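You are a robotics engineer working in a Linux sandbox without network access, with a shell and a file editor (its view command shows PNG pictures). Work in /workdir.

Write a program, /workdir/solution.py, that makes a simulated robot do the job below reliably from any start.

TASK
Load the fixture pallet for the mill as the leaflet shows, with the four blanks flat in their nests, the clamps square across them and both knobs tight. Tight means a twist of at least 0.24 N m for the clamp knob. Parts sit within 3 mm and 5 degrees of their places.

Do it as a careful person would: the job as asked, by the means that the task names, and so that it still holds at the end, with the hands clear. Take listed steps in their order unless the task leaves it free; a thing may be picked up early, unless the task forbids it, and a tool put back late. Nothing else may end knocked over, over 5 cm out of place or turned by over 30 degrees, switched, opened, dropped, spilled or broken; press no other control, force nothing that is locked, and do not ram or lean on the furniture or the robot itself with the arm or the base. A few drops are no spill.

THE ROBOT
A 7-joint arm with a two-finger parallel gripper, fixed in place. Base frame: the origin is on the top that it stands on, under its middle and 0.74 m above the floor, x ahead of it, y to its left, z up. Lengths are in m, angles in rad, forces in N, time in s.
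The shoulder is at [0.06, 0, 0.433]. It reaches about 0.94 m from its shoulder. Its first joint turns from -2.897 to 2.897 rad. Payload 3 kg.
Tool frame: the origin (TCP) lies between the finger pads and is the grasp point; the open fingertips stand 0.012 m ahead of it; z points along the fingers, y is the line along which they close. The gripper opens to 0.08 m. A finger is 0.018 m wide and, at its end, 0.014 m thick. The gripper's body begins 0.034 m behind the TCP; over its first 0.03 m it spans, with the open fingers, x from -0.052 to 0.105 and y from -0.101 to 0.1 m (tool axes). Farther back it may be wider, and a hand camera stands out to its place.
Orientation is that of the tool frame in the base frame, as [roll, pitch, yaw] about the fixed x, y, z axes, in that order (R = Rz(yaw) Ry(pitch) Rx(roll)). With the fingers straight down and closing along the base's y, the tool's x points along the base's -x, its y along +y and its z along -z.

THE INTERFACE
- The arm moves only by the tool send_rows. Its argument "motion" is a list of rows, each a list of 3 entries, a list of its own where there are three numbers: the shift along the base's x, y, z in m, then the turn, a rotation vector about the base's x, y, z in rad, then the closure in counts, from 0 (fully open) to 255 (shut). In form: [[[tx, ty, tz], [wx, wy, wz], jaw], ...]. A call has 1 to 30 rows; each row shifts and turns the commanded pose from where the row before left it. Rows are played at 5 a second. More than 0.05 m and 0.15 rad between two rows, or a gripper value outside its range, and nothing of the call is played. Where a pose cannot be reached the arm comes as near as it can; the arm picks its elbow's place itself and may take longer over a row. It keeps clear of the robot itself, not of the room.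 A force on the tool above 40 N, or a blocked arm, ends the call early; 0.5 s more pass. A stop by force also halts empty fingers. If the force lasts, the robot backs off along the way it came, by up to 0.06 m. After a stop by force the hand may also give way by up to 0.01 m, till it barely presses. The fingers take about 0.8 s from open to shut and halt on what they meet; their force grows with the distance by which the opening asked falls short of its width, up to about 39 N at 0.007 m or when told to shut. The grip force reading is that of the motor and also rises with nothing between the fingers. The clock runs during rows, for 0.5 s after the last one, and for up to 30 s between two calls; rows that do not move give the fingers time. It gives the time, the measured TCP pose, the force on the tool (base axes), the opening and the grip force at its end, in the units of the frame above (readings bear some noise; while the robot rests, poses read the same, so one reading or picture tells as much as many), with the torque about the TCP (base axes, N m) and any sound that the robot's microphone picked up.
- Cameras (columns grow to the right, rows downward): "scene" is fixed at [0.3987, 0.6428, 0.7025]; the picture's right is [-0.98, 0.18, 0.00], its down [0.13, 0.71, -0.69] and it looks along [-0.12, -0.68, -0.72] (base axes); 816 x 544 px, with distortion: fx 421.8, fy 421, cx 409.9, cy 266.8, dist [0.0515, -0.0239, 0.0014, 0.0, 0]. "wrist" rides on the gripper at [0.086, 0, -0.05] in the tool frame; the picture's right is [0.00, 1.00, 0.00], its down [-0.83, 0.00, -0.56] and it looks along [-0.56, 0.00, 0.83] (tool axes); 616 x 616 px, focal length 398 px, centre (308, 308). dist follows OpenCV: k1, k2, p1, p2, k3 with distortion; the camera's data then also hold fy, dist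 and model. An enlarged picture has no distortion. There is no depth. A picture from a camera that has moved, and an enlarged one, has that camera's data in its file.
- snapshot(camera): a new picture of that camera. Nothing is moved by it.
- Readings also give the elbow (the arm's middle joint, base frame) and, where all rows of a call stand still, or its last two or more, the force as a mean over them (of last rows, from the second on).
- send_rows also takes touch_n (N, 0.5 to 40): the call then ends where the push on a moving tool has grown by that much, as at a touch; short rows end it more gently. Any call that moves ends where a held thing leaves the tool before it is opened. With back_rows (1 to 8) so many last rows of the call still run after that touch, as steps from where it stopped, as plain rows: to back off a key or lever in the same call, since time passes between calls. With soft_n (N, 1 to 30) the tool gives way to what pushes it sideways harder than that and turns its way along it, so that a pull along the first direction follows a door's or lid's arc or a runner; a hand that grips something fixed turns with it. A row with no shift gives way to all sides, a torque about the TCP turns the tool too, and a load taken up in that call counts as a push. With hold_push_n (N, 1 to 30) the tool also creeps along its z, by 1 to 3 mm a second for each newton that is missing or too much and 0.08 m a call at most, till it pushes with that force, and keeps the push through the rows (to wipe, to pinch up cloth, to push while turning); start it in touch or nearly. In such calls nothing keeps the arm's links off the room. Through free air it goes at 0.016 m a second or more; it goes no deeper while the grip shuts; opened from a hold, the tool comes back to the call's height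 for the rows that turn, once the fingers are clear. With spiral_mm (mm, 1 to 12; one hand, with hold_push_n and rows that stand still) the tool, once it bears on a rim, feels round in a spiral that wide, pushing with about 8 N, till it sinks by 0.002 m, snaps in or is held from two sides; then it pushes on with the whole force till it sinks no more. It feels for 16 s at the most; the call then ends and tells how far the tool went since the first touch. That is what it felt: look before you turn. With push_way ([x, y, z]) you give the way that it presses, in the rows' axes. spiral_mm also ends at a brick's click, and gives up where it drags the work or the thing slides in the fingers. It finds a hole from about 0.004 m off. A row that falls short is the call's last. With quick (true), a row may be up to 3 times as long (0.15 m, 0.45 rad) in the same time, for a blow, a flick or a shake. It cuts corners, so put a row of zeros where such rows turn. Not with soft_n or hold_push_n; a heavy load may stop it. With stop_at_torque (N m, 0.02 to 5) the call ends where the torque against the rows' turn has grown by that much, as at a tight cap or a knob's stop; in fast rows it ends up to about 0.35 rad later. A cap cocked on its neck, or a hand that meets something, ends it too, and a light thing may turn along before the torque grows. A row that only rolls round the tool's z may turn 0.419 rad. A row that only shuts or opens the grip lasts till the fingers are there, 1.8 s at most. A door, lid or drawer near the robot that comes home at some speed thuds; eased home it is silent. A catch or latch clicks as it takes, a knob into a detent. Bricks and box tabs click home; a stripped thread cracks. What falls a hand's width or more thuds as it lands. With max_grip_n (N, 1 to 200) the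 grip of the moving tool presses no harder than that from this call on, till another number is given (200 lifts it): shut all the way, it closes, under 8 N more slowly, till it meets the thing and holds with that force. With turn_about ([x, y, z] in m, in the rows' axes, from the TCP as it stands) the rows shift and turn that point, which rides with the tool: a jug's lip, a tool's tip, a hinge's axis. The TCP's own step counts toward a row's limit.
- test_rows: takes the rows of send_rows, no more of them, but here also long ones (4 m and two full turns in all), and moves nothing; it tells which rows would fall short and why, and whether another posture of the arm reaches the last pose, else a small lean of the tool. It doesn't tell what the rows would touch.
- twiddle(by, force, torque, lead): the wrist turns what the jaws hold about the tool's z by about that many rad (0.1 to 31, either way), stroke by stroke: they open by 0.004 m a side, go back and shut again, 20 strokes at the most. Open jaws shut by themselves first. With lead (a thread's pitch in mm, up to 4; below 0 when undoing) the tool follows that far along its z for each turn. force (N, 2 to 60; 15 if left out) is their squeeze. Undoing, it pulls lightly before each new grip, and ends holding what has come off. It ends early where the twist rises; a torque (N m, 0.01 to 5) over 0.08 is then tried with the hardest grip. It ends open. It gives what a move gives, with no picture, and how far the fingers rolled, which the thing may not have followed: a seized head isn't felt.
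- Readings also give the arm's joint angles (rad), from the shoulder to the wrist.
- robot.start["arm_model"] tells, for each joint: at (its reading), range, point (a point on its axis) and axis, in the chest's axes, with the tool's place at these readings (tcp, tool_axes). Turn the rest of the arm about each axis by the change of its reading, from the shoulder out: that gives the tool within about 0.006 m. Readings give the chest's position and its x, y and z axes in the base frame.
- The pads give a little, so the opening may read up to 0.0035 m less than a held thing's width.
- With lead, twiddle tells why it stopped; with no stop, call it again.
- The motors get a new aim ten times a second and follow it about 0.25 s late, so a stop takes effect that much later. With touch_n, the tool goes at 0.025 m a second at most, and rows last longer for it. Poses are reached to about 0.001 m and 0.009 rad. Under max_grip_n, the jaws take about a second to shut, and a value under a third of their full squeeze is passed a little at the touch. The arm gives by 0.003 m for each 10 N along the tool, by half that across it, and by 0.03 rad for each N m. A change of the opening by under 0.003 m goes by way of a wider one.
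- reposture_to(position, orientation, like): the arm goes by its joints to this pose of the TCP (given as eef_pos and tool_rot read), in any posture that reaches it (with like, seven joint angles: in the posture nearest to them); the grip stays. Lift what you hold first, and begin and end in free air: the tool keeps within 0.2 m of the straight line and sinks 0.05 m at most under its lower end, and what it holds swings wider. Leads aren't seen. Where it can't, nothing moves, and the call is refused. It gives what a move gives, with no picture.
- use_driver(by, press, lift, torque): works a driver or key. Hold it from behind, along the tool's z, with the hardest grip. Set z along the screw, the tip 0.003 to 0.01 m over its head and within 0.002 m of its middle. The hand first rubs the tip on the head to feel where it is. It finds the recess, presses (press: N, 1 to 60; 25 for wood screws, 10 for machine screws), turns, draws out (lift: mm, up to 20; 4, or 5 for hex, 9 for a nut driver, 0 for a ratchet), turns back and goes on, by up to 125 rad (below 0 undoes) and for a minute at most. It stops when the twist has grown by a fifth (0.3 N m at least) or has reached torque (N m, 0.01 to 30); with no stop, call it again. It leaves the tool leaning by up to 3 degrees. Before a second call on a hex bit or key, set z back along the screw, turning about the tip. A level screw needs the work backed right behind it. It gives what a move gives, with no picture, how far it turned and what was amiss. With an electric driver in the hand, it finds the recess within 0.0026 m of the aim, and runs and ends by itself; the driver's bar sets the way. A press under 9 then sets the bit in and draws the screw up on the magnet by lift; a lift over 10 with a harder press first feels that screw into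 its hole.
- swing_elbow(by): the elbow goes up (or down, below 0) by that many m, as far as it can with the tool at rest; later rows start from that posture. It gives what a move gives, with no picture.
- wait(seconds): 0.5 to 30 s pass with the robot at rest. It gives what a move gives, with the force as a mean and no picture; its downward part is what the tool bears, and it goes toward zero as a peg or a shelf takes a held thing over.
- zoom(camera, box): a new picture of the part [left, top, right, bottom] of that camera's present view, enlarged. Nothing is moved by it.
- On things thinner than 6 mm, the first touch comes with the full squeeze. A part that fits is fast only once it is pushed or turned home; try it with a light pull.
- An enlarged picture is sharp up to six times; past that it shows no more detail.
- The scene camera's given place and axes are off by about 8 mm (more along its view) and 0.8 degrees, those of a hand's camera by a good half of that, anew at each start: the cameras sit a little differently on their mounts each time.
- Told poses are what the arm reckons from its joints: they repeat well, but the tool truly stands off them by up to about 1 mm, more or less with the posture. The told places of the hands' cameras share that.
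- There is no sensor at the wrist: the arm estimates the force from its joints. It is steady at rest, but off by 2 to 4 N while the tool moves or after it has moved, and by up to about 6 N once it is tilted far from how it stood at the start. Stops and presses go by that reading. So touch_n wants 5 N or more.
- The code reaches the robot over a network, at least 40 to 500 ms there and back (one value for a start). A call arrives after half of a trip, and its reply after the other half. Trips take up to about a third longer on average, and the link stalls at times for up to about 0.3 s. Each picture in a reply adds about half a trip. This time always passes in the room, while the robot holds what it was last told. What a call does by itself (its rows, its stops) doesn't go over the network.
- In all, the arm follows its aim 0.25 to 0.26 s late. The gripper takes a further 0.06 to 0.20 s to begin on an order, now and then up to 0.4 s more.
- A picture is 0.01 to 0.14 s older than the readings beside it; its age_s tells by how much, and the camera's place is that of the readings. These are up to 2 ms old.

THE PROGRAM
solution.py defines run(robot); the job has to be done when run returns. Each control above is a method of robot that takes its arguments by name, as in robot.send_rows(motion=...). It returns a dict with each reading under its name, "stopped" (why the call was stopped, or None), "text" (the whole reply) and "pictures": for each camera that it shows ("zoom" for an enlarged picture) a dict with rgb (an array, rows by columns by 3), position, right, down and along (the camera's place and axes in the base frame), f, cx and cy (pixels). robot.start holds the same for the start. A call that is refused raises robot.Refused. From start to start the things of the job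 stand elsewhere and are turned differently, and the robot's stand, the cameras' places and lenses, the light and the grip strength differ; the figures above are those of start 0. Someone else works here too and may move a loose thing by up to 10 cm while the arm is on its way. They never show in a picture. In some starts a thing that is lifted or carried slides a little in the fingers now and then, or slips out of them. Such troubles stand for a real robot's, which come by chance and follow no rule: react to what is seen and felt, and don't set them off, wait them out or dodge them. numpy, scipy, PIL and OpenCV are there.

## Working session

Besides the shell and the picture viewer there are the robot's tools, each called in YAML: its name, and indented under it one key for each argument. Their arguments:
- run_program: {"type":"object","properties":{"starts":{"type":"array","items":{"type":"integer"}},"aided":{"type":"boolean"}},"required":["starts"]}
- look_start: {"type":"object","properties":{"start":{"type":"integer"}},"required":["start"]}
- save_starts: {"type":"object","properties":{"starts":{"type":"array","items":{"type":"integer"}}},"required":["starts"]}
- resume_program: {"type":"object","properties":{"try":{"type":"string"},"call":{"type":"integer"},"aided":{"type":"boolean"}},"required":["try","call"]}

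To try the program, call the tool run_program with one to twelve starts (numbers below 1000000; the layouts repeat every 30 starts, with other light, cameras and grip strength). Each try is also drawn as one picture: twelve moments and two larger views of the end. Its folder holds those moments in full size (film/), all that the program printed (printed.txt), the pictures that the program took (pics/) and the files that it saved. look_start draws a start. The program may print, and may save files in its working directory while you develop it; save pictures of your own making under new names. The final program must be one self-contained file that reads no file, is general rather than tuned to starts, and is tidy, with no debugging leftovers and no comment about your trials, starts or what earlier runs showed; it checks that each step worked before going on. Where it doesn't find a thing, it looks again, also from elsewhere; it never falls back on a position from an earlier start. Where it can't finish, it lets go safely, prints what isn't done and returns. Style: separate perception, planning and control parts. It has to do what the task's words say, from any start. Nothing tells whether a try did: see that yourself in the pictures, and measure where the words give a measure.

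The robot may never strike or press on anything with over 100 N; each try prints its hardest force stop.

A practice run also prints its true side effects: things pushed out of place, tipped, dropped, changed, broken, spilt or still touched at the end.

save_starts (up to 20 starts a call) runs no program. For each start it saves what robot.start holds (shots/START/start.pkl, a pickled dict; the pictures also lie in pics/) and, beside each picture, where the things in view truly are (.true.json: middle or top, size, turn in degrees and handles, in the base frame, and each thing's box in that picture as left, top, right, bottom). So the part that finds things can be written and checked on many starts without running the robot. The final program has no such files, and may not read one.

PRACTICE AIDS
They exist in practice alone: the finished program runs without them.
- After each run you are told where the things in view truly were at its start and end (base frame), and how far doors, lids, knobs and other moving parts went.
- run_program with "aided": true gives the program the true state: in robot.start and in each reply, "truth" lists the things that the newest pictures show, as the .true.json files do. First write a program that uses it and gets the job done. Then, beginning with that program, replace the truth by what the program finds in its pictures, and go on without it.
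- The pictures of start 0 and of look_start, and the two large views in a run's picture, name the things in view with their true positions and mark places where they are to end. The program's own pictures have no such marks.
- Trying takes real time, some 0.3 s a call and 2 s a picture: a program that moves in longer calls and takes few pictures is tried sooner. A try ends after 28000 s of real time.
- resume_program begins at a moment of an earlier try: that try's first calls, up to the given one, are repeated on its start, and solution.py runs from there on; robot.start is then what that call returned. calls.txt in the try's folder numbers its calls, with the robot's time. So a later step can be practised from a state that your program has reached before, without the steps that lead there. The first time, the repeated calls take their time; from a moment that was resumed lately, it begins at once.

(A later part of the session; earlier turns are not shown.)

```bash
cd /workdir/dev; ls; wc -l p*.py dbg.py; cat p1_geometry.py
```

```text
base0.py
build.sh
dbg.py
fit0.py
mont.py
p1_geometry.py
p2_perception.py
p3_planning.py
p4_control.py
p5_job.py
rect.py
t1.py
t2.py
t3.py
tu.py
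u.py
x0.npy
x1.npy
  222 p1_geometry.py
  321 p2_perception.py
  273 p3_planning.py
   96 p4_control.py
  182 p5_job.py
   68 dbg.py
 1162 total
"""Loads the fixture pallet as its leaflet shows.

Dowel pins, nest bars, setting post, blanks, clamps, collars and knobs go on in that order.
The file has five parts: geometry, perception, planning, control and the job itself.
Poses are 4 x 4 matrices in the base frame; a part's origin is the middle of its underside.
"""
from dataclasses import dataclass, field
from itertools import product

import cv2
import numpy as np
from scipy.optimize import least_squares
from scipy.spatial.transform import Rotation

# ======================================================================================
# Geometry: poses, and the shapes of the hand and the parts
# ======================================================================================

MM = 0.001
DEG = np.pi / 180
UP = np.array([0.0, 0.0, 1.0])


def pose_of(position=(0, 0, 0), turn=(0, 0, 0)):
    """The pose with that position and rotation vector."""
    pose = np.eye(4)
    pose[:3, :3] = Rotation.from_rotvec(turn).as_matrix()
    pose[:3, 3] = position
    return pose


def level_pose(x, y, z, yaw=0.0):
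    return pose_of((x, y, z), (0, 0, yaw))


def shifted(pose, shift):
    """The pose moved along the base axes."""
    return pose_of(shift) @ pose


def apply(pose, points):
    return np.asarray(points) @ pose[:3, :3].T + pose[:3, 3]


def inverse(pose):
    return np.linalg.inv(pose)


def turn_between(start, end):
    """The rotation vector, in the base axes, that takes one orientation to the other."""
    return Rotation.from_matrix(end[:3, :3] @ start[:3, :3].T).as_rotvec()


def yaw_of(pose):
    return np.arctan2(pose[1, 0], pose[0, 0])


def lean_of(pose):
    """The angle between a part's own z and the vertical."""
    return np.arccos(np.clip(pose[2, 2], -1, 1))


def wrap(angle, period=2 * np.pi):
    return (angle + period / 2) % period - period / 2


def apart(first, second):
    """The level distance between two poses."""
    return np.linalg.norm(first[:2, 3] - second[:2, 3])


def block(x, y, z):
    """A box, as pose and half sizes, from three ranges in mm."""
    low, high = np.sort(np.array([x, y, z], float), axis=1).T * MM
    return pose_of((low + high) / 2), (high - low) / 2


def placed(pose, boxes):
    return [(pose @ centre, half) for centre, half in boxes]


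def box_distance(box, points):
    """How far the points are outside the box (below zero inside)."""
    centre, half = box
    excess = np.abs((points - centre[:3, 3]) @ centre[:3, :3]) - half
    return np.linalg.norm(np.maximum(excess, 0), axis=1) + np.minimum(excess.max(axis=1), 0)


def box_hides(box, eye, points):
    """Which of the points lie behind the box, seen from the eye."""
    centre, half = box
    start = (eye - centre[:3, 3]) @ centre[:3, :3]
    rays = (points - eye) @ centre[:3, :3] + 1e-12
    first, second = (-half - start) / rays, (half - start) / rays
    enters, leaves = np.minimum(first, second).max(axis=1), np.maximum(first, second).min(axis=1)
    return (enters < leaves) & (leaves > 0) & ((1 - enters) * np.linalg.norm(rays, axis=1) > 1.5 * MM)


# An edge is an array of samples: point, tangent, and the normals of the two faces that meet there.

def line(start, end, side=UP, other=UP, step=3.0):
    start, end = np.array(start, float), np.array(end, float)
    length = np.linalg.norm(end - start)
    count = max(3, int(length / step))
    points = start + np.outer((np.arange(count) + 0.5) / count, end - start)
    rest = np.tile(np.r_[(end - start) / length, side, other], (count, 1))
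    return np.c_[points * MM, rest]


def circle(radius, z, x=0.0, y=0.0, faces=(0, 1), count=32):
    """`faces` is the normal, as (outward, upward), of the face that must be seen for it to show."""
    angle = (np.arange(count) + 0.5) * 2 * np.pi / count
    outward = np.c_[np.cos(angle), np.sin(angle), np.zeros(count)]
    normals = faces[0] * outward + faces[1] * UP
    return np.c_[(np.array([x, y, z]) + radius * outward) * MM, np.cross(UP, outward), normals, normals]


def outline(length, width, z, corner=0.0, foot=False, step=3.0):
    """A rectangle's edges; those of a foot show only below a side that faces the camera."""
    edges = []
    for sign in (-1, 1):
        x, y = length / 2, width / 2
        long_side, short_side = ((0, sign, 0), (sign, 0, 0)) if foot else (UP, UP)
        edges.append(line((corner - x, sign * y, z), (x - corner, sign * y, z), long_side, long_side, step))
        edges.append(line((sign * x, corner - y, z), (sign * x, y - corner, z), short_side, short_side,
                          min(step, 1.5)))
    return edges


def bore(radius, z, x=0.0, y=0.0, chamfer=1.0):
    """The two rims of a chamfered hole."""
    return [circle(radius + chamfer, z, x, y), circle(radius, z - chamfer, x, y, faces=(-1, 1))]


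def round_body(radius, height, chamfer):
    return [circle(radius - chamfer, height), circle(radius, height - chamfer, faces=(1, 1)),
            circle(radius, chamfer, faces=(1, 0))]


@dataclass(eq=False)
class Kind:
    """A kind of thing: its size in mm, and what the camera and the hand can meet of it."""
    name: str
    size: tuple
    colour: str
    edges: list
    posts: list = field(default_factory=list)    # upright cylinders: x, y, radius, from z, to z
    boxes: list = None
    period: float = np.pi                        # the turn after which it is alike; 0 if round

    def __post_init__(self):
        length, width, height = self.size
        self.edges = np.vstack(self.edges)
        self.length, self.width, self.height = np.array(self.size) * MM
        if self.boxes is None and self.period:
            self.boxes = [block((-length / 2, length / 2), (-width / 2, width / 2), (0, height))]
        elif self.boxes is None:
            centre, half = block((-width / 2, width / 2), (-width * 0.21, width * 0.21), (0, height))
            self.boxes = [(centre @ level_pose(0, 0, 0, k * np.pi / 4), half) for k in range(4)]


HOLE_X, HOLE_Y = 130.0, 72.5        # the pallet's corner holes, mm
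STUD_X, STUD_TOP = 69.0, 76.0
NEST_X = (-98.0, -40.0, 40.0, 98.0)
CORNERS = [(x * HOLE_X, y * HOLE_Y) for y in (1, -1) for x in (1, -1)]
RACK_X = (-60.0, -20.0, 20.0, 60.0)
LEAFLET_WIDTH, LEAFLET_LEAN = 0.42, 30 * DEG
RACK_FLOOR, TRAY_FLOOR = 5 * MM, 12 * MM


def nest_bar_edges():
    """The nests open toward -y."""
    edges = [line((-119, 12.5, 18), (119, 12.5, 18))] + outline(282, 25, 0, 3, foot=True, step=5)
    for sign in (-1, 1):
        edges += bore(5.2, 12, sign * HOLE_X, chamfer=0.8)
        edges.append(line((sign * 141, -10, 12), (sign * 141, 10, 12), step=1.5))
        edges += [line((sign * 123, y, 12), (sign * 138, y, 12)) for y in (-12.5, 12.5)]
    for x in NEST_X:
        edges.append(line((x - 20, 4.9, 18), (x + 20, 4.9, 18)))
        edges.append(line((x - 18, -12.5, 12), (x + 18, -12.5, 12)))
        edges += [line((x + side, -10, 18), (x + side, 4, 18), step=1.5) for side in (-21.1, 21.1)]
    return edges


PALLET = Kind('pallet', (300, 190, 20), 'grey',
              outline(300, 190, 20, 10, step=4) + outline(300, 190, 0, 10, foot=True, step=12)
              + bore(12.3, 20) + [rim for x, y in CORNERS for rim in bore(5.2, 20, x, y)],
              posts=[(x, 0, 3.9, 22, STUD_TOP - 2) for x in (-STUD_X, STUD_X)],
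              boxes=[block((-150, 150), (-95, 95), (0, 20))]
              + [block((x - 4, x + 4), (-4, 4), (20, STUD_TOP)) for x in (-STUD_X, STUD_X)])
RACK = Kind('pin rack', (146, 30, 13), 'dark',
            outline(146, 30, 13, 5) + outline(146, 30, 0, 5, foot=True))
PIN = Kind('dowel pin', (10, 10, 28), 'grey', round_body(5, 28, 1), [(0, 0, 5, 2, 26)], period=0)
NEST_BAR = Kind('nest bar', (282, 25, 18), 'blue', nest_bar_edges(), period=2 * np.pi,
                boxes=[block((-141, 141), (-12.5, 12.5), (0, 12)), block((-120, 120), (3, 12.5), (12, 18))]
                + [block(x, (-12.5, 3), (12, 18)) for x in ((-20.5, 20.5), (59.5, 78.5), (-59.5, -78.5))])
POST = Kind('setting post', (24, 24, 38), 'yellow', round_body(12, 38, 1), [(0, 0, 12, 2, 36)], period=0)
BLANK = Kind('blank', (150, 38, 12), 'grey', outline(150, 38, 12, 1) + outline(150, 38, 0, 1, foot=True))
CLAMP = Kind('bridge clamp', (80, 24, 14), 'red',
             outline(80, 24, 14, 4, step=2) + outline(80, 24, 0, 4, foot=True) + bore(4.3, 14))
COLLAR = Kind('thrust collar', (22, 22, 10), 'grey', round_body(11, 10, 0.7) + bore(4.3, 10),
              [(0, 0, 11, 1, 9)], period=0)
KNOB = Kind('clamp knob', (35, 35, 22), 'dark', [circle(17, 22, count=64)] + bore(4.0, 22),
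            [(0, 0, 17.5, 9, 21)], period=0)

# The hand, in the tool frame. The camera's mount is refined from pictures of the pallet.
FINGERTIP = 12 * MM
NOMINAL_MOUNT = pose_of((0.086, 0, -0.05), (0, -np.arctan2(0.562, 0.827), 0)) @ level_pose(0, 0, 0, np.pi / 2)
HAND_BODY = [block((-21, 21), (-101, 101), (-105, -34)), block((-52, -21), (-17, 17), (-90, -46)),
             block((70, 105), (-17, 17), (-90, -50)), block((-48, 48), (-48, 48), (-220, -105))]
PLATFORM = block((-250, 150), (-132, 218), (68, 100))
SHOULDER = np.array([0.06, 0.0, 0.433])


def finger_boxes(opening):
    gap = opening / MM / 2
    return [box for side in (-1, 1) for box in (
        block((-9, 9), (side * gap, side * (gap + 14)), (-8, 12)),
        block((-10, 10), (side * (gap + 5), side * (gap + 20)), (-16, -8)),
        block((-11, 11), (side * (gap + 5), side * (gap + 26)), (-36, -16)))]
```

```bash
cd /workdir/dev; cat p2_perception.py
```

```text
# ======================================================================================
# Perception: colours give a first guess, the edges of a part's shape give its pose
# ======================================================================================

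class Camera:
    """What is known of the wrist camera: its mount on the hand and how it renders the mat."""

    def __init__(self):
        self.mount = NOMINAL_MOUNT
        self.mat = None

    def learn_mat(self, views):
        hues = np.vstack([view.hues[::4, ::4].reshape(-1, 3) for view in views])
        green = (hues[:, 0] > 0.07) & (np.abs(hues[:, 1]) < 0.35)
        self.mat = np.median(hues[green, :2], axis=0) if green.any() else np.array([0.15, 0.0])


class View:
    """One picture of the wrist camera, with the hand's pose at that time."""

    def __init__(self, camera, picture, tool, opening):
        self.camera, self.tool = camera, tool
        self.focal, self.centre = picture['f'], np.array([picture['cx'], picture['cy']]) - 0.5
        self.rgb = picture['rgb']
        self.extent = np.array(self.rgb.shape[1::-1])
        self.fingers = [(centre, half + 0.7 * MM) for centre, half in placed(tool, finger_boxes(opening))]
        self.tones = np.log(self.rgb.astype(np.float32) + 16)
        red, green, blue = cv2.split(cv2.GaussianBlur(self.tones, (0, 0), 0.8))
        self.hues = cv2.merge([green - (red + blue) / 2, red - blue, (red + green + blue) / 3])
        self._slopes, self._colours = {}, None

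    @property
    def eye(self):
        return self.tool @ self.camera.mount

    def project(self, points, eye=None):
        local = apply(inverse(self.eye if eye is None else eye), points)
        return self.centre + self.focal * local[:, :2] / np.maximum(local[:, 2:], 1e-3)

    def shows(self, points, hiders=(), border=4):
        pixels = self.project(points)
        shown = ((pixels > border) & (pixels < self.extent - 1 - border)).all(axis=1)
        for box in [*self.fingers, *hiders]:
            shown[shown] = ~box_hides(box, self.eye[:3, 3], points[shown])
        return shown

    def pixel_size(self, point):
        return np.linalg.norm(point - self.eye[:3, 3]) / self.focal

    def contrast(self, pixels, normals, blur):
        """How strongly the picture changes across (rather than along) edges through those pixels."""
        if blur not in self._slopes:
            smooth = cv2.GaussianBlur(self.tones, (0, 0), blur)
            dx, dy = (cv2.Sobel(smooth, cv2.CV_32F, *order, scale=blur / 8) for order in ((1, 0), (0, 1)))
            self._slopes[blur] = cv2.merge([(dx * dx - dy * dy).mean(axis=2), (2 * dx * dy).mean(axis=2)])
        slopes = cv2.remap(self._slopes[blur], pixels.astype(np.float32), None, cv2.INTER_LINEAR)
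        nx, ny = normals[:, :1], normals[:, 1:]
        return np.sqrt(np.maximum(slopes[..., 0] * (nx * nx - ny * ny) + slopes[..., 1] * 2 * nx * ny, 0))

    def colour_map(self, colour):
        """From 0 to 1 for each pixel: how well it has that colour, judged against the green mat."""
        def ramp(value, low, high):
            return np.clip((value - low) / (high - low), 0, 1).astype(np.float32)

        if self._colours is None:
            green, warm, light = cv2.split(self.hues)
            green, warm = green - self.camera.mat[0], warm - self.camera.mat[1]
            mat = ramp(green, -0.12, -0.07) * ramp(np.abs(warm), 0.3, 0.18)
            light = light - np.median(light[mat > 0.9] if (mat > 0.9).mean() > 0.02 else light)
            grey = ramp(green, -0.07, -0.12) * ramp(np.abs(warm - 0.03), 0.24, 0.14)
            self._colours = {'mat': mat, 'grey': grey,
                             'dark': grey * ramp(light, 0.05, -0.15),
                             'white': grey * ramp(light, 0.1, 0.25),
                             'blue': ramp(warm, -0.25, -0.45),
                             'red': ramp(warm, 0.35, 0.55) * ramp(green, -0.28, -0.4),
                             'yellow': ramp(warm, 0.1, 0.22) * ramp(green, -0.3, -0.2)}
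        return self._colours[colour]


def first_guesses(view, kind, floor, around, radius, most=8):
    """Level poses within the radius where the picture has the kind's colour in the kind's outline."""
    cell = np.clip(kind.width / 12, 1 * MM, 5 * MM)
    rim = np.clip(kind.width / 5, 4 * MM, 12 * MM)
    half = int((radius + kind.length / 2 + 2 * rim) / cell)
    x, y = np.meshgrid(*[np.arange(-half, half + 1) * cell] * 2)
    ground = np.c_[x.ravel() + around[0], y.ravel() + around[1], np.full(x.size, floor + kind.height)]
    pixels = view.project(ground).reshape(*x.shape, 2).astype(np.float32)
    shown = view.shows(ground, border=0).reshape(x.shape).astype(np.float32)
    match = cv2.remap(view.colour_map(kind.colour), pixels, None, cv2.INTER_LINEAR) * shown
    reach = int(np.hypot(kind.length, kind.width) / 2 / cell + rim / cell) + 2
    u, v = np.meshgrid(*[np.arange(-reach, reach + 1) * cell] * 2)
    step = np.clip(kind.width / kind.length / 4, 1 * DEG, 3 * DEG)
    best, best_yaw = np.zeros(x.shape), np.zeros(x.shape)
    for yaw in np.arange(0, np.pi, step) if kind.period else [0.0]:
        along, across = u * np.cos(yaw) + v * np.sin(yaw), v * np.cos(yaw) - u * np.sin(yaw)
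        outside = np.maximum(np.abs(along) - kind.length / 2, np.abs(across) - kind.width / 2)
        if not kind.period:
            outside = np.hypot(u, v) - kind.width / 2
        inner, outer = outside < 0, (outside > 0) & (outside < rim)
        kernel = (inner / inner.sum() - outer / outer.sum()).astype(np.float32)
        score = cv2.filter2D(match, -1, kernel, borderType=cv2.BORDER_CONSTANT)
        best_yaw[score > best] = yaw
        best = np.maximum(best, score)
    best[np.hypot(x, y) > radius] = 0
    guesses = []
    while len(guesses) < most and best.max() > 0.25:
        at = np.unravel_index(best.argmax(), best.shape)
        guess = level_pose(x[at] + around[0], y[at] + around[1], floor, best_yaw[at])
        guesses.append(guess)
        local = apply(inverse(guess), ground).reshape(*x.shape, 3)
        best[(np.abs(local[..., 0]) < 0.7 * kind.length) & (np.abs(local[..., 1]) < 0.8 * kind.width)] = 0
    return guesses


def visible_edges(view, kind, pose, hiders):
    """The samples of the kind's edges that show: points in its own frame, and normals in the picture."""
    eye = apply(inverse(pose), view.eye[:3, 3])
    edges = [kind.edges]
    for x, y, radius, low, high in kind.posts:
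        toward = eye[:2] / MM - (x, y)
        spread = np.arccos(min(1.0, radius / np.linalg.norm(toward)))
        for angle in np.arctan2(toward[1], toward[0]) + np.array([-spread, spread]):
            foot = (x + radius * np.cos(angle), y + radius * np.sin(angle))
            edges.append(line((*foot, low), (*foot, high), (*toward, 0), (*toward, 0), step=1.5))
    edges = np.vstack(edges)
    sight = eye - edges[:, :3]
    sight /= np.linalg.norm(sight, axis=1, keepdims=True)
    facing = np.maximum((sight * edges[:, 6:9]).sum(axis=1), (sight * edges[:, 9:]).sum(axis=1)) > 0.1
    edges = edges[facing & (np.abs((sight * edges[:, 3:6]).sum(axis=1)) < 0.97)]
    edges = edges[view.shows(apply(pose, edges[:, :3]), hiders)]
    points = edges[:, :3]
    along = view.project(apply(pose, points + 0.1 * MM * edges[:, 3:6])) - view.project(apply(pose, points))
    along /= np.linalg.norm(along, axis=1, keepdims=True) + 1e-12
    return points, along[:, ::-1] * (-1, 1)


def pixel_shifts(view, pose, points):
    """How the points move in the picture for each of the six small moves of the part in its own frame."""
    pixels = view.project(apply(pose, points))
    moved = [view.project(apply(pose @ pose_of(move[:3], move[3:]), points)) for move in np.eye(6) * 1e-5]
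    return pixels, (np.stack(moved, axis=2) - pixels[..., None]) / 1e-5


EDGE_CONTRAST = 0.012


def search(view, kind, pose, span, hiders, blur):
    """The pose within the span (six half widths) at which the kind's edges lie best on the picture's."""
    points, normals = visible_edges(view, kind, pose, hiders)
    if len(points) < 12:
        return pose
    pixels, shifts = pixel_shifts(view, pose, points)
    pace = np.sqrt((shifts ** 2).sum(axis=1).mean(axis=0))
    counts = np.where(span > 0, np.ceil(span * pace / blur), 0).astype(int)
    while np.prod(2 * counts + 1) > 8000:
        counts[counts.argmax()] -= 1
    moves = np.array(list(product(*[np.linspace(-s, s, 2 * n + 1) if n else [0] for s, n in zip(span, counts)])))
    tried = pixels[:, None] + np.einsum('ijk,mk->imj', shifts, moves)
    contrast = view.contrast(tried, normals, blur)
    score = (contrast / (contrast + 2.5 * EDGE_CONTRAST)).mean(axis=0)
    score -= 0.01 * ((moves / np.maximum(span, 1e-9)) ** 2).sum(axis=1)
    move = moves[score.argmax()]
    return pose @ pose_of(move[:3], move[3:])


def match_edges(view, kind, pose, hiders, window):
    """For each visible edge sample the nearest edge in the picture: points, normals, pixels, weights."""
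    points, normals = visible_edges(view, kind, pose, hiders)
    if len(points) == 0:
        return points, normals, normals, np.zeros(0)
    pixels = view.project(apply(pose, points))
    offsets = np.arange(-window - 0.5, window + 0.6, 0.5)
    profile = view.contrast(pixels[:, None] + offsets[:, None] * normals[:, None], normals, 1.0)
    before, here, after = profile[:, :-2], profile[:, 1:-1], profile[:, 2:]
    ridge = np.where((here >= before) & (here > after), here / (here + 2.5 * EDGE_CONTRAST), 0)
    at = np.arange(len(points)), (ridge * np.exp(-(offsets[1:-1] / window) ** 2)).argmax(axis=1)
    bend = np.minimum(before[at] - 2 * here[at] + after[at], -1e-9)
    offset = offsets[1:-1][at[1]] + 0.25 * np.clip((before[at] - after[at]) / bend, -1, 1)
    weights = np.where(here[at] > 0.5 * EDGE_CONTRAST, ridge[at], 0)
    return points, normals, pixels + offset[:, None] * normals, weights


@dataclass
class Fit:
    pose: np.ndarray
    support: float      # from 0 to 1: how much of the expected edges the picture shows
    samples: int


def fit_pose(view, kind, guess, span, slack=None, hiders=()):
    """Fits a kind's pose to a picture.

    `span` is searched by steps; `slack` is how far the polishing may then stray from the guess.
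    Both give six figures for the part's own x, y, z (mm) and the turns about them (degrees).
    """
    units = np.array([MM] * 3 + [DEG] * 3)
    slack = np.array(span if slack is None else slack) * units
    span = np.array(span) * units
    pixel = view.pixel_size(guess[:3, 3])
    pose = guess
    if span[:3].max() > 8 * pixel:
        pose = search(view, kind, pose, span, hiders, 2.0)
        span = np.minimum(span, np.r_[[4 * pixel] * 3, [8 * pixel / kind.length] * 3])
    pose = search(view, kind, pose, span, hiders, 1.0)
    stiffness = np.diag(1 / np.maximum(slack, 1e-7) ** 2)
    for window in (2.5, 2.0, 1.5, 1.5):
        points, normals, found, weights = match_edges(view, kind, pose, hiders, window)
        if len(points) < 12:
            return Fit(guess, 0.0, len(points))
        pixels, shifts = pixel_shifts(view, pose, points)
        rows, misses = np.einsum('ij,ijk->ik', normals, shifts), ((found - pixels) * normals).sum(axis=1)
        strayed = inverse(guess) @ pose
        strayed = np.r_[strayed[:3, 3], turn_between(np.eye(4), strayed)]
        move = np.zeros(6)
        for _ in range(4):
            trust = weights / (1 + ((misses - rows @ move) / 0.6) ** 2)
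            move = np.linalg.solve(rows.T @ (rows * trust[:, None]) + stiffness,
                                   rows.T @ (trust * misses) - stiffness @ strayed)
        pose = pose @ pose_of(move[:3], move[3:])
    support = (weights * (np.abs(misses - rows @ move) < 1.0)).mean()
    return Fit(pose, support, len(points))


def share_at(view, colour, points, hiders=()):
    """How well the points that show have the colour, on average."""
    points = points[view.shows(points, hiders)]
    if len(points) < 10:
        return 0.0
    columns, rows = np.rint(view.project(points)).astype(int).T
    return view.colour_map(colour)[rows, columns].mean()


def top_share(view, kind, pose, hiders=()):
    """How much of the top of a part at that pose has the part's colour."""
    grid = np.array(list(product(np.linspace(-0.42, 0.42, 15), np.linspace(-0.42, 0.42, 9))))
    if not kind.period:
        grid = grid[(np.hypot(*grid.T) < 0.4) & (np.hypot(*grid.T) > 0.2)]
    return share_at(view, kind.colour, apply(pose, np.c_[grid * (kind.length, kind.width),
                                                         np.full(len(grid), kind.height)]), hiders)


def ground_share(view, kind, pose, colour):
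    """How much of the ground just round a part at that pose has the colour."""
    length, width = kind.size[0] + 14, kind.size[1] + 14
    ring = np.vstack(outline(length, width, 0)) if kind.period else circle(width / 2, 0)
    return share_at(view, colour, apply(pose, ring[:, :3]), placed(pose, kind.boxes))


def fit_level(view, kind, guess, reach, hiders=()):
    """Fits a part that stands level at a known height, up to `reach` mm from the guess."""
    turn = min(8.0, 2 * reach * MM / kind.length / DEG) if kind.period else 0
    flips = (0, np.pi) if kind.period > np.pi else (0,)
    fits = [fit_pose(view, kind, guess @ level_pose(0, 0, 0, flip), (reach, reach, 0, 0, 0, turn), hiders=hiders)
            for flip in flips]
    return max(fits, key=lambda fit: fit.support)


def find_parts(view, kind, floor, around, radius, ground='mat', hiders=()):
    """The fits of all parts of a kind that stand on that ground within the radius, the best first."""
    fits = []
    for guess in first_guesses(view, kind, floor, around, radius):
        fit = fit_level(view, kind, guess, 10, hiders)
        whole = view.shows(apply(fit.pose, kind.edges[:, :3])).mean() > 0.9
        if (whole and fit.support > 0.38 and top_share(view, kind, fit.pose, hiders) > 0.55
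                and (ground is None or ground_share(view, kind, fit.pose, ground) > 0.4)):
            fits.append(fit)
    return sorted(fits, key=lambda fit: -fit.support)


def calibrate(camera, views, pallet):
    """Finds the camera's true mount and the pallet's pose together. Returns the pose and the misfit in pixels."""
    prior = np.array([6 * MM] * 3 + [0.6 * DEG] * 3 + [0.1, 0.1, 3 * MM, 0.05 * DEG, 0.05 * DEG, 1.0])
    start = pallet
    change = np.zeros(12)

    def misses(trial):
        mount, pose = NOMINAL_MOUNT @ pose_of(trial[:3], trial[3:6]), start @ pose_of(trial[6:9], trial[9:])
        return np.concatenate([((view.project(apply(pose, points), view.tool @ mount) - found) * normals).sum(axis=1)
                               * np.sqrt(weights) for view, (points, normals, found, weights) in zip(views, matches)])

    for span in ((12, 12, 0, 0, 0, 1.5), (2, 2, 0, 0, 0, 0.3)):
        matches = [match_edges(view, PALLET, fit_pose(view, PALLET, pallet, span, (12, 12, 10, 1, 1, 2)).pose, (), 1.5)
                   for view in views]
        change = least_squares(lambda trial: np.r_[misses(trial), trial / prior], change, x_scale=prior,
                               loss='soft_l1', f_scale=0.5).x
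        camera.mount = NOMINAL_MOUNT @ pose_of(change[:3], change[3:6])
        pallet = start @ pose_of(change[6:9], change[9:])
    return level_pose(*pallet[:3, 3], yaw_of(pallet)), np.sqrt(np.mean(misses(change) ** 2))


def find_leaflet(views, pallet):
    """The standing leaflet as a box: its foot is a straight white edge on the mat near the pallet."""
    bearings, ranges = np.arange(0, 360, 1.0) * DEG, np.arange(0.1, 0.38, 2 * MM)
    ground = np.stack([np.outer(np.cos(bearings), ranges), np.outer(np.sin(bearings), ranges),
                       np.zeros((len(bearings), len(ranges)))], axis=2) + pallet[:3, 3]
    foot = []
    for view in views:
        pixels = view.project(ground.reshape(-1, 3)).reshape(len(bearings), -1, 2).astype(np.float32)
        shown = view.shows(ground.reshape(-1, 3)).reshape(len(bearings), -1)
        mat, white = (shown & (cv2.remap(view.colour_map(colour), pixels, None, cv2.INTER_LINEAR) > 0.5)
                      for colour in ('mat', 'white'))
        step = mat[:, :-14] & mat[:, 4:-10] & white[:, 9:-5] & white[:, 11:-3] & white[:, 14:]
        foot += [ground[row, step[row].argmax() + 8, :2] for row in np.flatnonzero(step.any(axis=1))]
    foot = np.array(foot).reshape(-1, 2)
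    best, yaw = foot[:0], 0.0
    for angle in np.arange(0, 360, 1.0) * DEG:
        depth = (foot - pallet[:2, 3]) @ (-np.sin(angle), np.cos(angle))
        for level in np.arange(0.1, 0.32, 3 * MM):
            near = np.abs(depth - level) < 4 * MM
            if near.sum() > len(best):
                best, yaw = foot[near], angle
    if len(best) < 25:
        return []
    frame = level_pose(*best.mean(axis=0), 0, yaw)
    along = np.sort((best - frame[:2, 3]) @ frame[:2, 0])
    along = max(np.split(along, np.flatnonzero(np.diff(along) > 0.03) + 1), key=len)
    unseen = max(0.0, LEAFLET_WIDTH - np.ptp(along)) + 3 * MM
    sheet = block(((along.min() - unseen) / MM, (along.max() + unseen) / MM), (-3, 150), (0, 305))
    return placed(frame @ pose_of(turn=(-LEAFLET_LEAN, 0, 0)), [sheet])
```

```bash
cd /workdir/dev; cat p3_planning.py
```

```text
# ======================================================================================
# Planning: what stands where, how to grip a part, and how to get there
# ======================================================================================

@dataclass(eq=False)
class Thing:
    kind: Kind
    pose: np.ndarray
    fitted: bool = False


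@dataclass(eq=False)
class Seat:
    """A part's place in the pallet's frame (mm), and how far above it the part first meets its guide."""
    kind: Kind
    x: float
    y: float
    z: float
    lead_in: float
    yaw: float = 0.0
    thing: Thing = None

    def pose(self, pallet):
        return pallet @ level_pose(self.x * MM, self.y * MM, self.z * MM, self.yaw)


def leaflet_steps():
    """The seats of the leaflet's steps, in its order."""
    studs = (STUD_X, -STUD_X)
    return ([Seat(PIN, x, y, 4, 16) for x, y in CORNERS]
            + [Seat(NEST_BAR, 0, HOLE_Y, 20, 12), Seat(NEST_BAR, 0, -HOLE_Y, 20, 12, np.pi)]
            + [Seat(POST, 0, 0, 14, 6)]
            + [Seat(BLANK, x, 0, 32, 6, np.pi / 2) for x in NEST_X]
            + [Seat(CLAMP, x, 0, 44, STUD_TOP - 44) for x in studs]
            + [Seat(COLLAR, x, 0, 58, STUD_TOP - 58) for x in studs]
            + [Seat(KNOB, x, 0, 68, STUD_TOP - 68) for x in studs])


class Bench:
    """What is known of the work place."""

    def __init__(self):
        self.pallet = None
        self.things = []
        self.furniture = []     # the leaflet and the tray, as boxes
        self.spots = []         # places on the mat where a part may be put down

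    @property
    def level(self):
        return self.pallet[2, 3] if self.pallet is not None else 0.0

    def loose(self, kind):
        return [thing for thing in self.things if thing.kind is kind and not thing.fitted]

    def boxes(self, but=None):
        boxes = placed(self.pallet, PALLET.boxes) if self.pallet is not None else []
        for thing in self.things:
            if thing is not but:
                boxes += placed(thing.pose, thing.kind.boxes)
        return boxes + self.furniture

    def taken(self, pose, but=None):
        """Whether the middle of a part at that pose would be inside something known."""
        point = pose[None, :3, 3] + 3 * MM * UP
        return any(box_distance(box, point)[0] < 2 * MM for box in self.boxes(but))


def stance(position, heading, tilt=0.0):
    """The tool with its fingers down, its camera looking toward the heading, the fingers tilted that way."""
    return level_pose(*position, heading) @ pose_of(turn=(0, np.pi - tilt, 0))


def bearing_of(point):
    return np.arctan2(point[1] - SHOULDER[1], point[0] - SHOULDER[0])


def heading_of(tool):
    return np.arctan2(-tool[0, 1], tool[1, 1])


def wrist_turn(tool):
    """The heading as the last joint has to give it, counted from straight away from the shoulder."""
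    return wrap(heading_of(tool) - bearing_of(tool[:3, 3]) - 45 * DEG) + 45 * DEG


def viewpoint(point, distance, heading, tilt):
    """The tool's pose that has the point in the middle of the picture."""
    tool = stance((0, 0, 0), heading, tilt)
    return shifted(tool, point - apply(tool @ NOMINAL_MOUNT, (0, 0, distance)))


def reach_margin(tool):
    """Roughly how far the pose is inside the arm's reach, in m."""
    flange = tool[:3, 3] - 0.207 * tool[:3, 2]
    outward = flange - SHOULDER
    outward -= (outward @ tool[:3, 2]) * tool[:3, 2]
    wrist = flange - 0.088 * outward / np.linalg.norm(outward) - SHOULDER
    turn = wrist_turn(tool)
    return min(0.719 - np.linalg.norm(wrist), np.linalg.norm(wrist[:2]) - 0.11,
               0.1 * (turn + 112 * DEG), 0.1 * (202 * DEG - turn))


def skin(boxes, spacing):
    """Points spread over the faces of the boxes."""
    points = []
    for centre, half in boxes:
        grid = np.array(list(product(*[np.linspace(-h, h, int(2 * h / spacing) + 2) for h in half])))
        points.append(apply(centre, grid[(np.abs(np.abs(grid) - half) < 1e-9).any(axis=1)]))
    return np.vstack(points)


BODY_SKIN = skin(HAND_BODY, 9 * MM)


def clearance(points, boxes, level=-np.inf):
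    """The least distance from the points to the boxes and to the bench top at that level (0.05 m at most)."""
    middle = points.mean(axis=0, keepdims=True)
    spread = np.linalg.norm(points - middle, axis=1).max()
    near = [box for box in boxes if box_distance(box, middle)[0] < spread + 0.05]
    return min([0.05, points[:, 2].min() - level] + [box_distance(box, points).min() for box in near])


@dataclass
class Handling:
    """How a kind is held: the fingertips' height over its underside, and where along it they may be (mm)."""
    tips: float
    play: float                 # the open fingers' gap on each side
    offsets: tuple = (0,)
    tilts: tuple = (0,)


HANDLING = {PIN: Handling(18.5, 5), NEST_BAR: Handling(4, 3, (0, 8, -8, 20, -20, 35, -35)),
            POST: Handling(22, 5), BLANK: Handling(3, 3, (28, -28, 36, -36, 44, -44), (0, 6, 11, 16)),
            CLAMP: Handling(3, 5), COLLAR: Handling(2.5, 5), KNOB: Handling(7, 5)}


@dataclass
class Grip:
    hold: np.ndarray            # the tool in the part's frame
    opening: float              # of the fingers as they come and go
    cost: float


def grips(kind, offsets, tilts, skews=(0,)):
    """Ways to grip a part from above. A skewed grip turns the part into line as the fingers shut."""
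    handling = HANDLING[kind]
    headings = np.array([0, 180]) if kind.period else np.arange(0, 360, 15)
    plays = (handling.play, 1.7) if kind.period else (handling.play, 2.5)
    for heading, offset, tilt, skew, play in product(headings, offsets, tilts, skews, plays):
        lean = abs(tilt) * DEG
        height = handling.tips * MM + FINGERTIP * np.cos(lean) + 9 * MM * np.sin(lean)
        footprint = 18 * MM / np.cos(lean) + kind.height * np.tan(lean)
        opening = kind.width / np.cos(skew * DEG) + footprint * np.tan(abs(skew) * DEG) + 2 * play * MM
        if opening <= 0.08:
            yield Grip(stance((offset * MM, 0, height), (heading + skew) * DEG, tilt * DEG), opening,
                       abs(offset) / 20 + abs(tilt) / 10 + abs(skew) / 5 + (play < handling.play))


def strain(bench, thing, tool, opening):
    """What it costs to have the open hand at that pose: near nothing with room all round, inf if it can't be."""
    margin = reach_margin(tool)
    if margin < 0.004:
        return np.inf
    boxes, body = bench.boxes(but=thing), apply(tool, BODY_SKIN)
    if clearance(body, [PLATFORM]) < 10 * MM:
        return np.inf
    fingers = apply(tool, skin(finger_boxes(opening), 5 * MM))
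    finger_room, body_room = clearance(fingers, boxes), clearance(body, boxes, bench.level)
    if min(finger_room, body_room) < -1 * MM:
        return np.inf
    return (4 * np.exp(-finger_room / (2 * MM)) + 4 * np.exp(-body_room / (4 * MM)) + 4 * np.exp(-margin / 0.02)
            + abs(wrist_turn(tool)) / np.pi)


def seated_poses(kind, seat_pose):
    """The poses in which a part is rightly in its seat."""
    period = kind.period or 15 * DEG
    return [seat_pose @ level_pose(0, 0, 0, turn) for turn in np.arange(0, 2 * np.pi - 1e-6, period)]


@dataclass
class Move:
    """A part taken with a grip and put down at a goal."""
    grip: Grip
    pick: np.ndarray            # the tool's pose there
    goal: np.ndarray            # the part's pose where it is put down
    cost: float


def moves_to_seat(bench, thing, seat):
    """Ways to take a part straight to its seat, the best first."""
    kind, handling = thing.kind, HANDLING[thing.kind]
    goals = seated_poses(kind, seat.pose(bench.pallet))
    moves, known = [], {}
    for grip in grips(kind, handling.offsets, handling.tilts):
        pick = thing.pose @ grip.hold
        cost = grip.cost + strain(bench, thing, pick, grip.opening)
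        for goal in goals if np.isfinite(cost) else ():
            put = goal @ grip.hold
            key = (*np.round(put, 4).ravel() + 0.0, grip.opening)
            if key not in known:
                known[key] = strain(bench, thing, put, grip.opening)
            moves.append(Move(grip, pick, goal, cost + known[key] + abs(wrist_turn(put) - wrist_turn(pick)) / 6))
    return sorted((move for move in moves if np.isfinite(move.cost)), key=lambda move: move.cost)


def moves_to_spot(bench, thing):
    """Ways to bring an awkwardly lying part to a free spot where it can be gripped squarely, the best first."""
    kind = thing.kind
    others = bench.boxes(but=thing)
    room = np.array([min(box_distance(box, spot[None])[0] for box in others) for spot in bench.spots])
    merit = np.minimum(room, kind.length / 2 + 0.05) - 0.05 * np.linalg.norm(bench.spots - thing.pose[:3, 3], axis=1)
    spot = bench.spots[merit.argmax()]
    far = max(0, kind.size[0] / 2 - 14) if kind.period else 0
    moves = []
    for grip in grips(kind, sorted({0, min(far, 44), -min(far, 44)}), (0, -15, -25, -35, -43, 15, 25),
                      (0, 15, -15, 28, -28, 40, -40) if kind is CLAMP else (0,)):
        pick = thing.pose @ grip.hold
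        cost = grip.cost + strain(bench, thing, pick, grip.opening)
        if np.isfinite(cost):
            turn = wrap(bearing_of(spot) - heading_of(pick), np.pi)
            goal = level_pose(*spot, yaw_of(thing.pose) + turn)
            moves.append(Move(grip, pick, goal, cost + strain(bench, thing, goal @ grip.hold, grip.opening)))
    return sorted((move for move in moves if np.isfinite(move.cost)), key=lambda move: move.cost)


def between(start, end, fractions):
    """Poses on the way between two, turning the way that the last joint allows."""
    swing = (wrist_turn(end) + bearing_of(end[:3, 3])) - (wrist_turn(start) + bearing_of(start[:3, 3]))
    rest = turn_between(start, level_pose(0, 0, 0, -swing) @ end)
    poses = []
    for fraction in fractions:
        pose = level_pose(0, 0, 0, swing * fraction) @ pose_of(turn=rest * fraction) @ start
        pose[:3, 3] = start[:3, 3] + fraction * (end[:3, 3] - start[:3, 3])
        poses.append(pose)
    return poses


def extent_of(start, end):
    """How far it is from one pose to the other, in m and rad."""
    tenth = between(start, end, [0.1])[0]
    return np.linalg.norm(end[:3, 3] - start[:3, 3]), 10 * np.linalg.norm(turn_between(start, tenth))


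def at_height(tool, height):
    return shifted(tool, UP * max(0.0, height - tool[2, 3]))


def route(bench, start, end, held=None, load=None):
    """Waypoints from one pose to another: up, across where there is room, and down.

    `load` is the pose of the held thing in the tool's frame.
    """
    boxes = bench.boxes(but=held) + [PLATFORM]
    shape = np.vstack([BODY_SKIN, skin(finger_boxes(0.04), 12 * MM)]
                      + ([apply(load, skin(held.kind.boxes, 12 * MM))] if held else []))
    best, best_room = None, -np.inf
    for height, inward in ((0.13, 0), (0.13, 0.08), (0.18, 0), (0.18, 0.08), (0.26, 0), (0.26, 0.1), (0.36, 0)):
        across = [at_height(start, height), at_height(end, height)]
        if inward:
            middle = between(*across, [0.5])[0]
            bearing = bearing_of(middle[:3, 3])
            away = np.sign(np.linalg.norm(middle[:2, 3] - SHOULDER[:2]) - 0.42)
            across.insert(1, shifted(middle, -away * inward * np.array([np.cos(bearing), np.sin(bearing), 0])))
        room = min(clearance(apply(pose, shape), boxes)
                   for first, second in zip(across, across[1:]) for pose in between(first, second, np.linspace(0, 1, 9)))
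        if room > best_room:
            best, best_room = across + [end], room
        if room > 14 * MM:
            break
    return best
```

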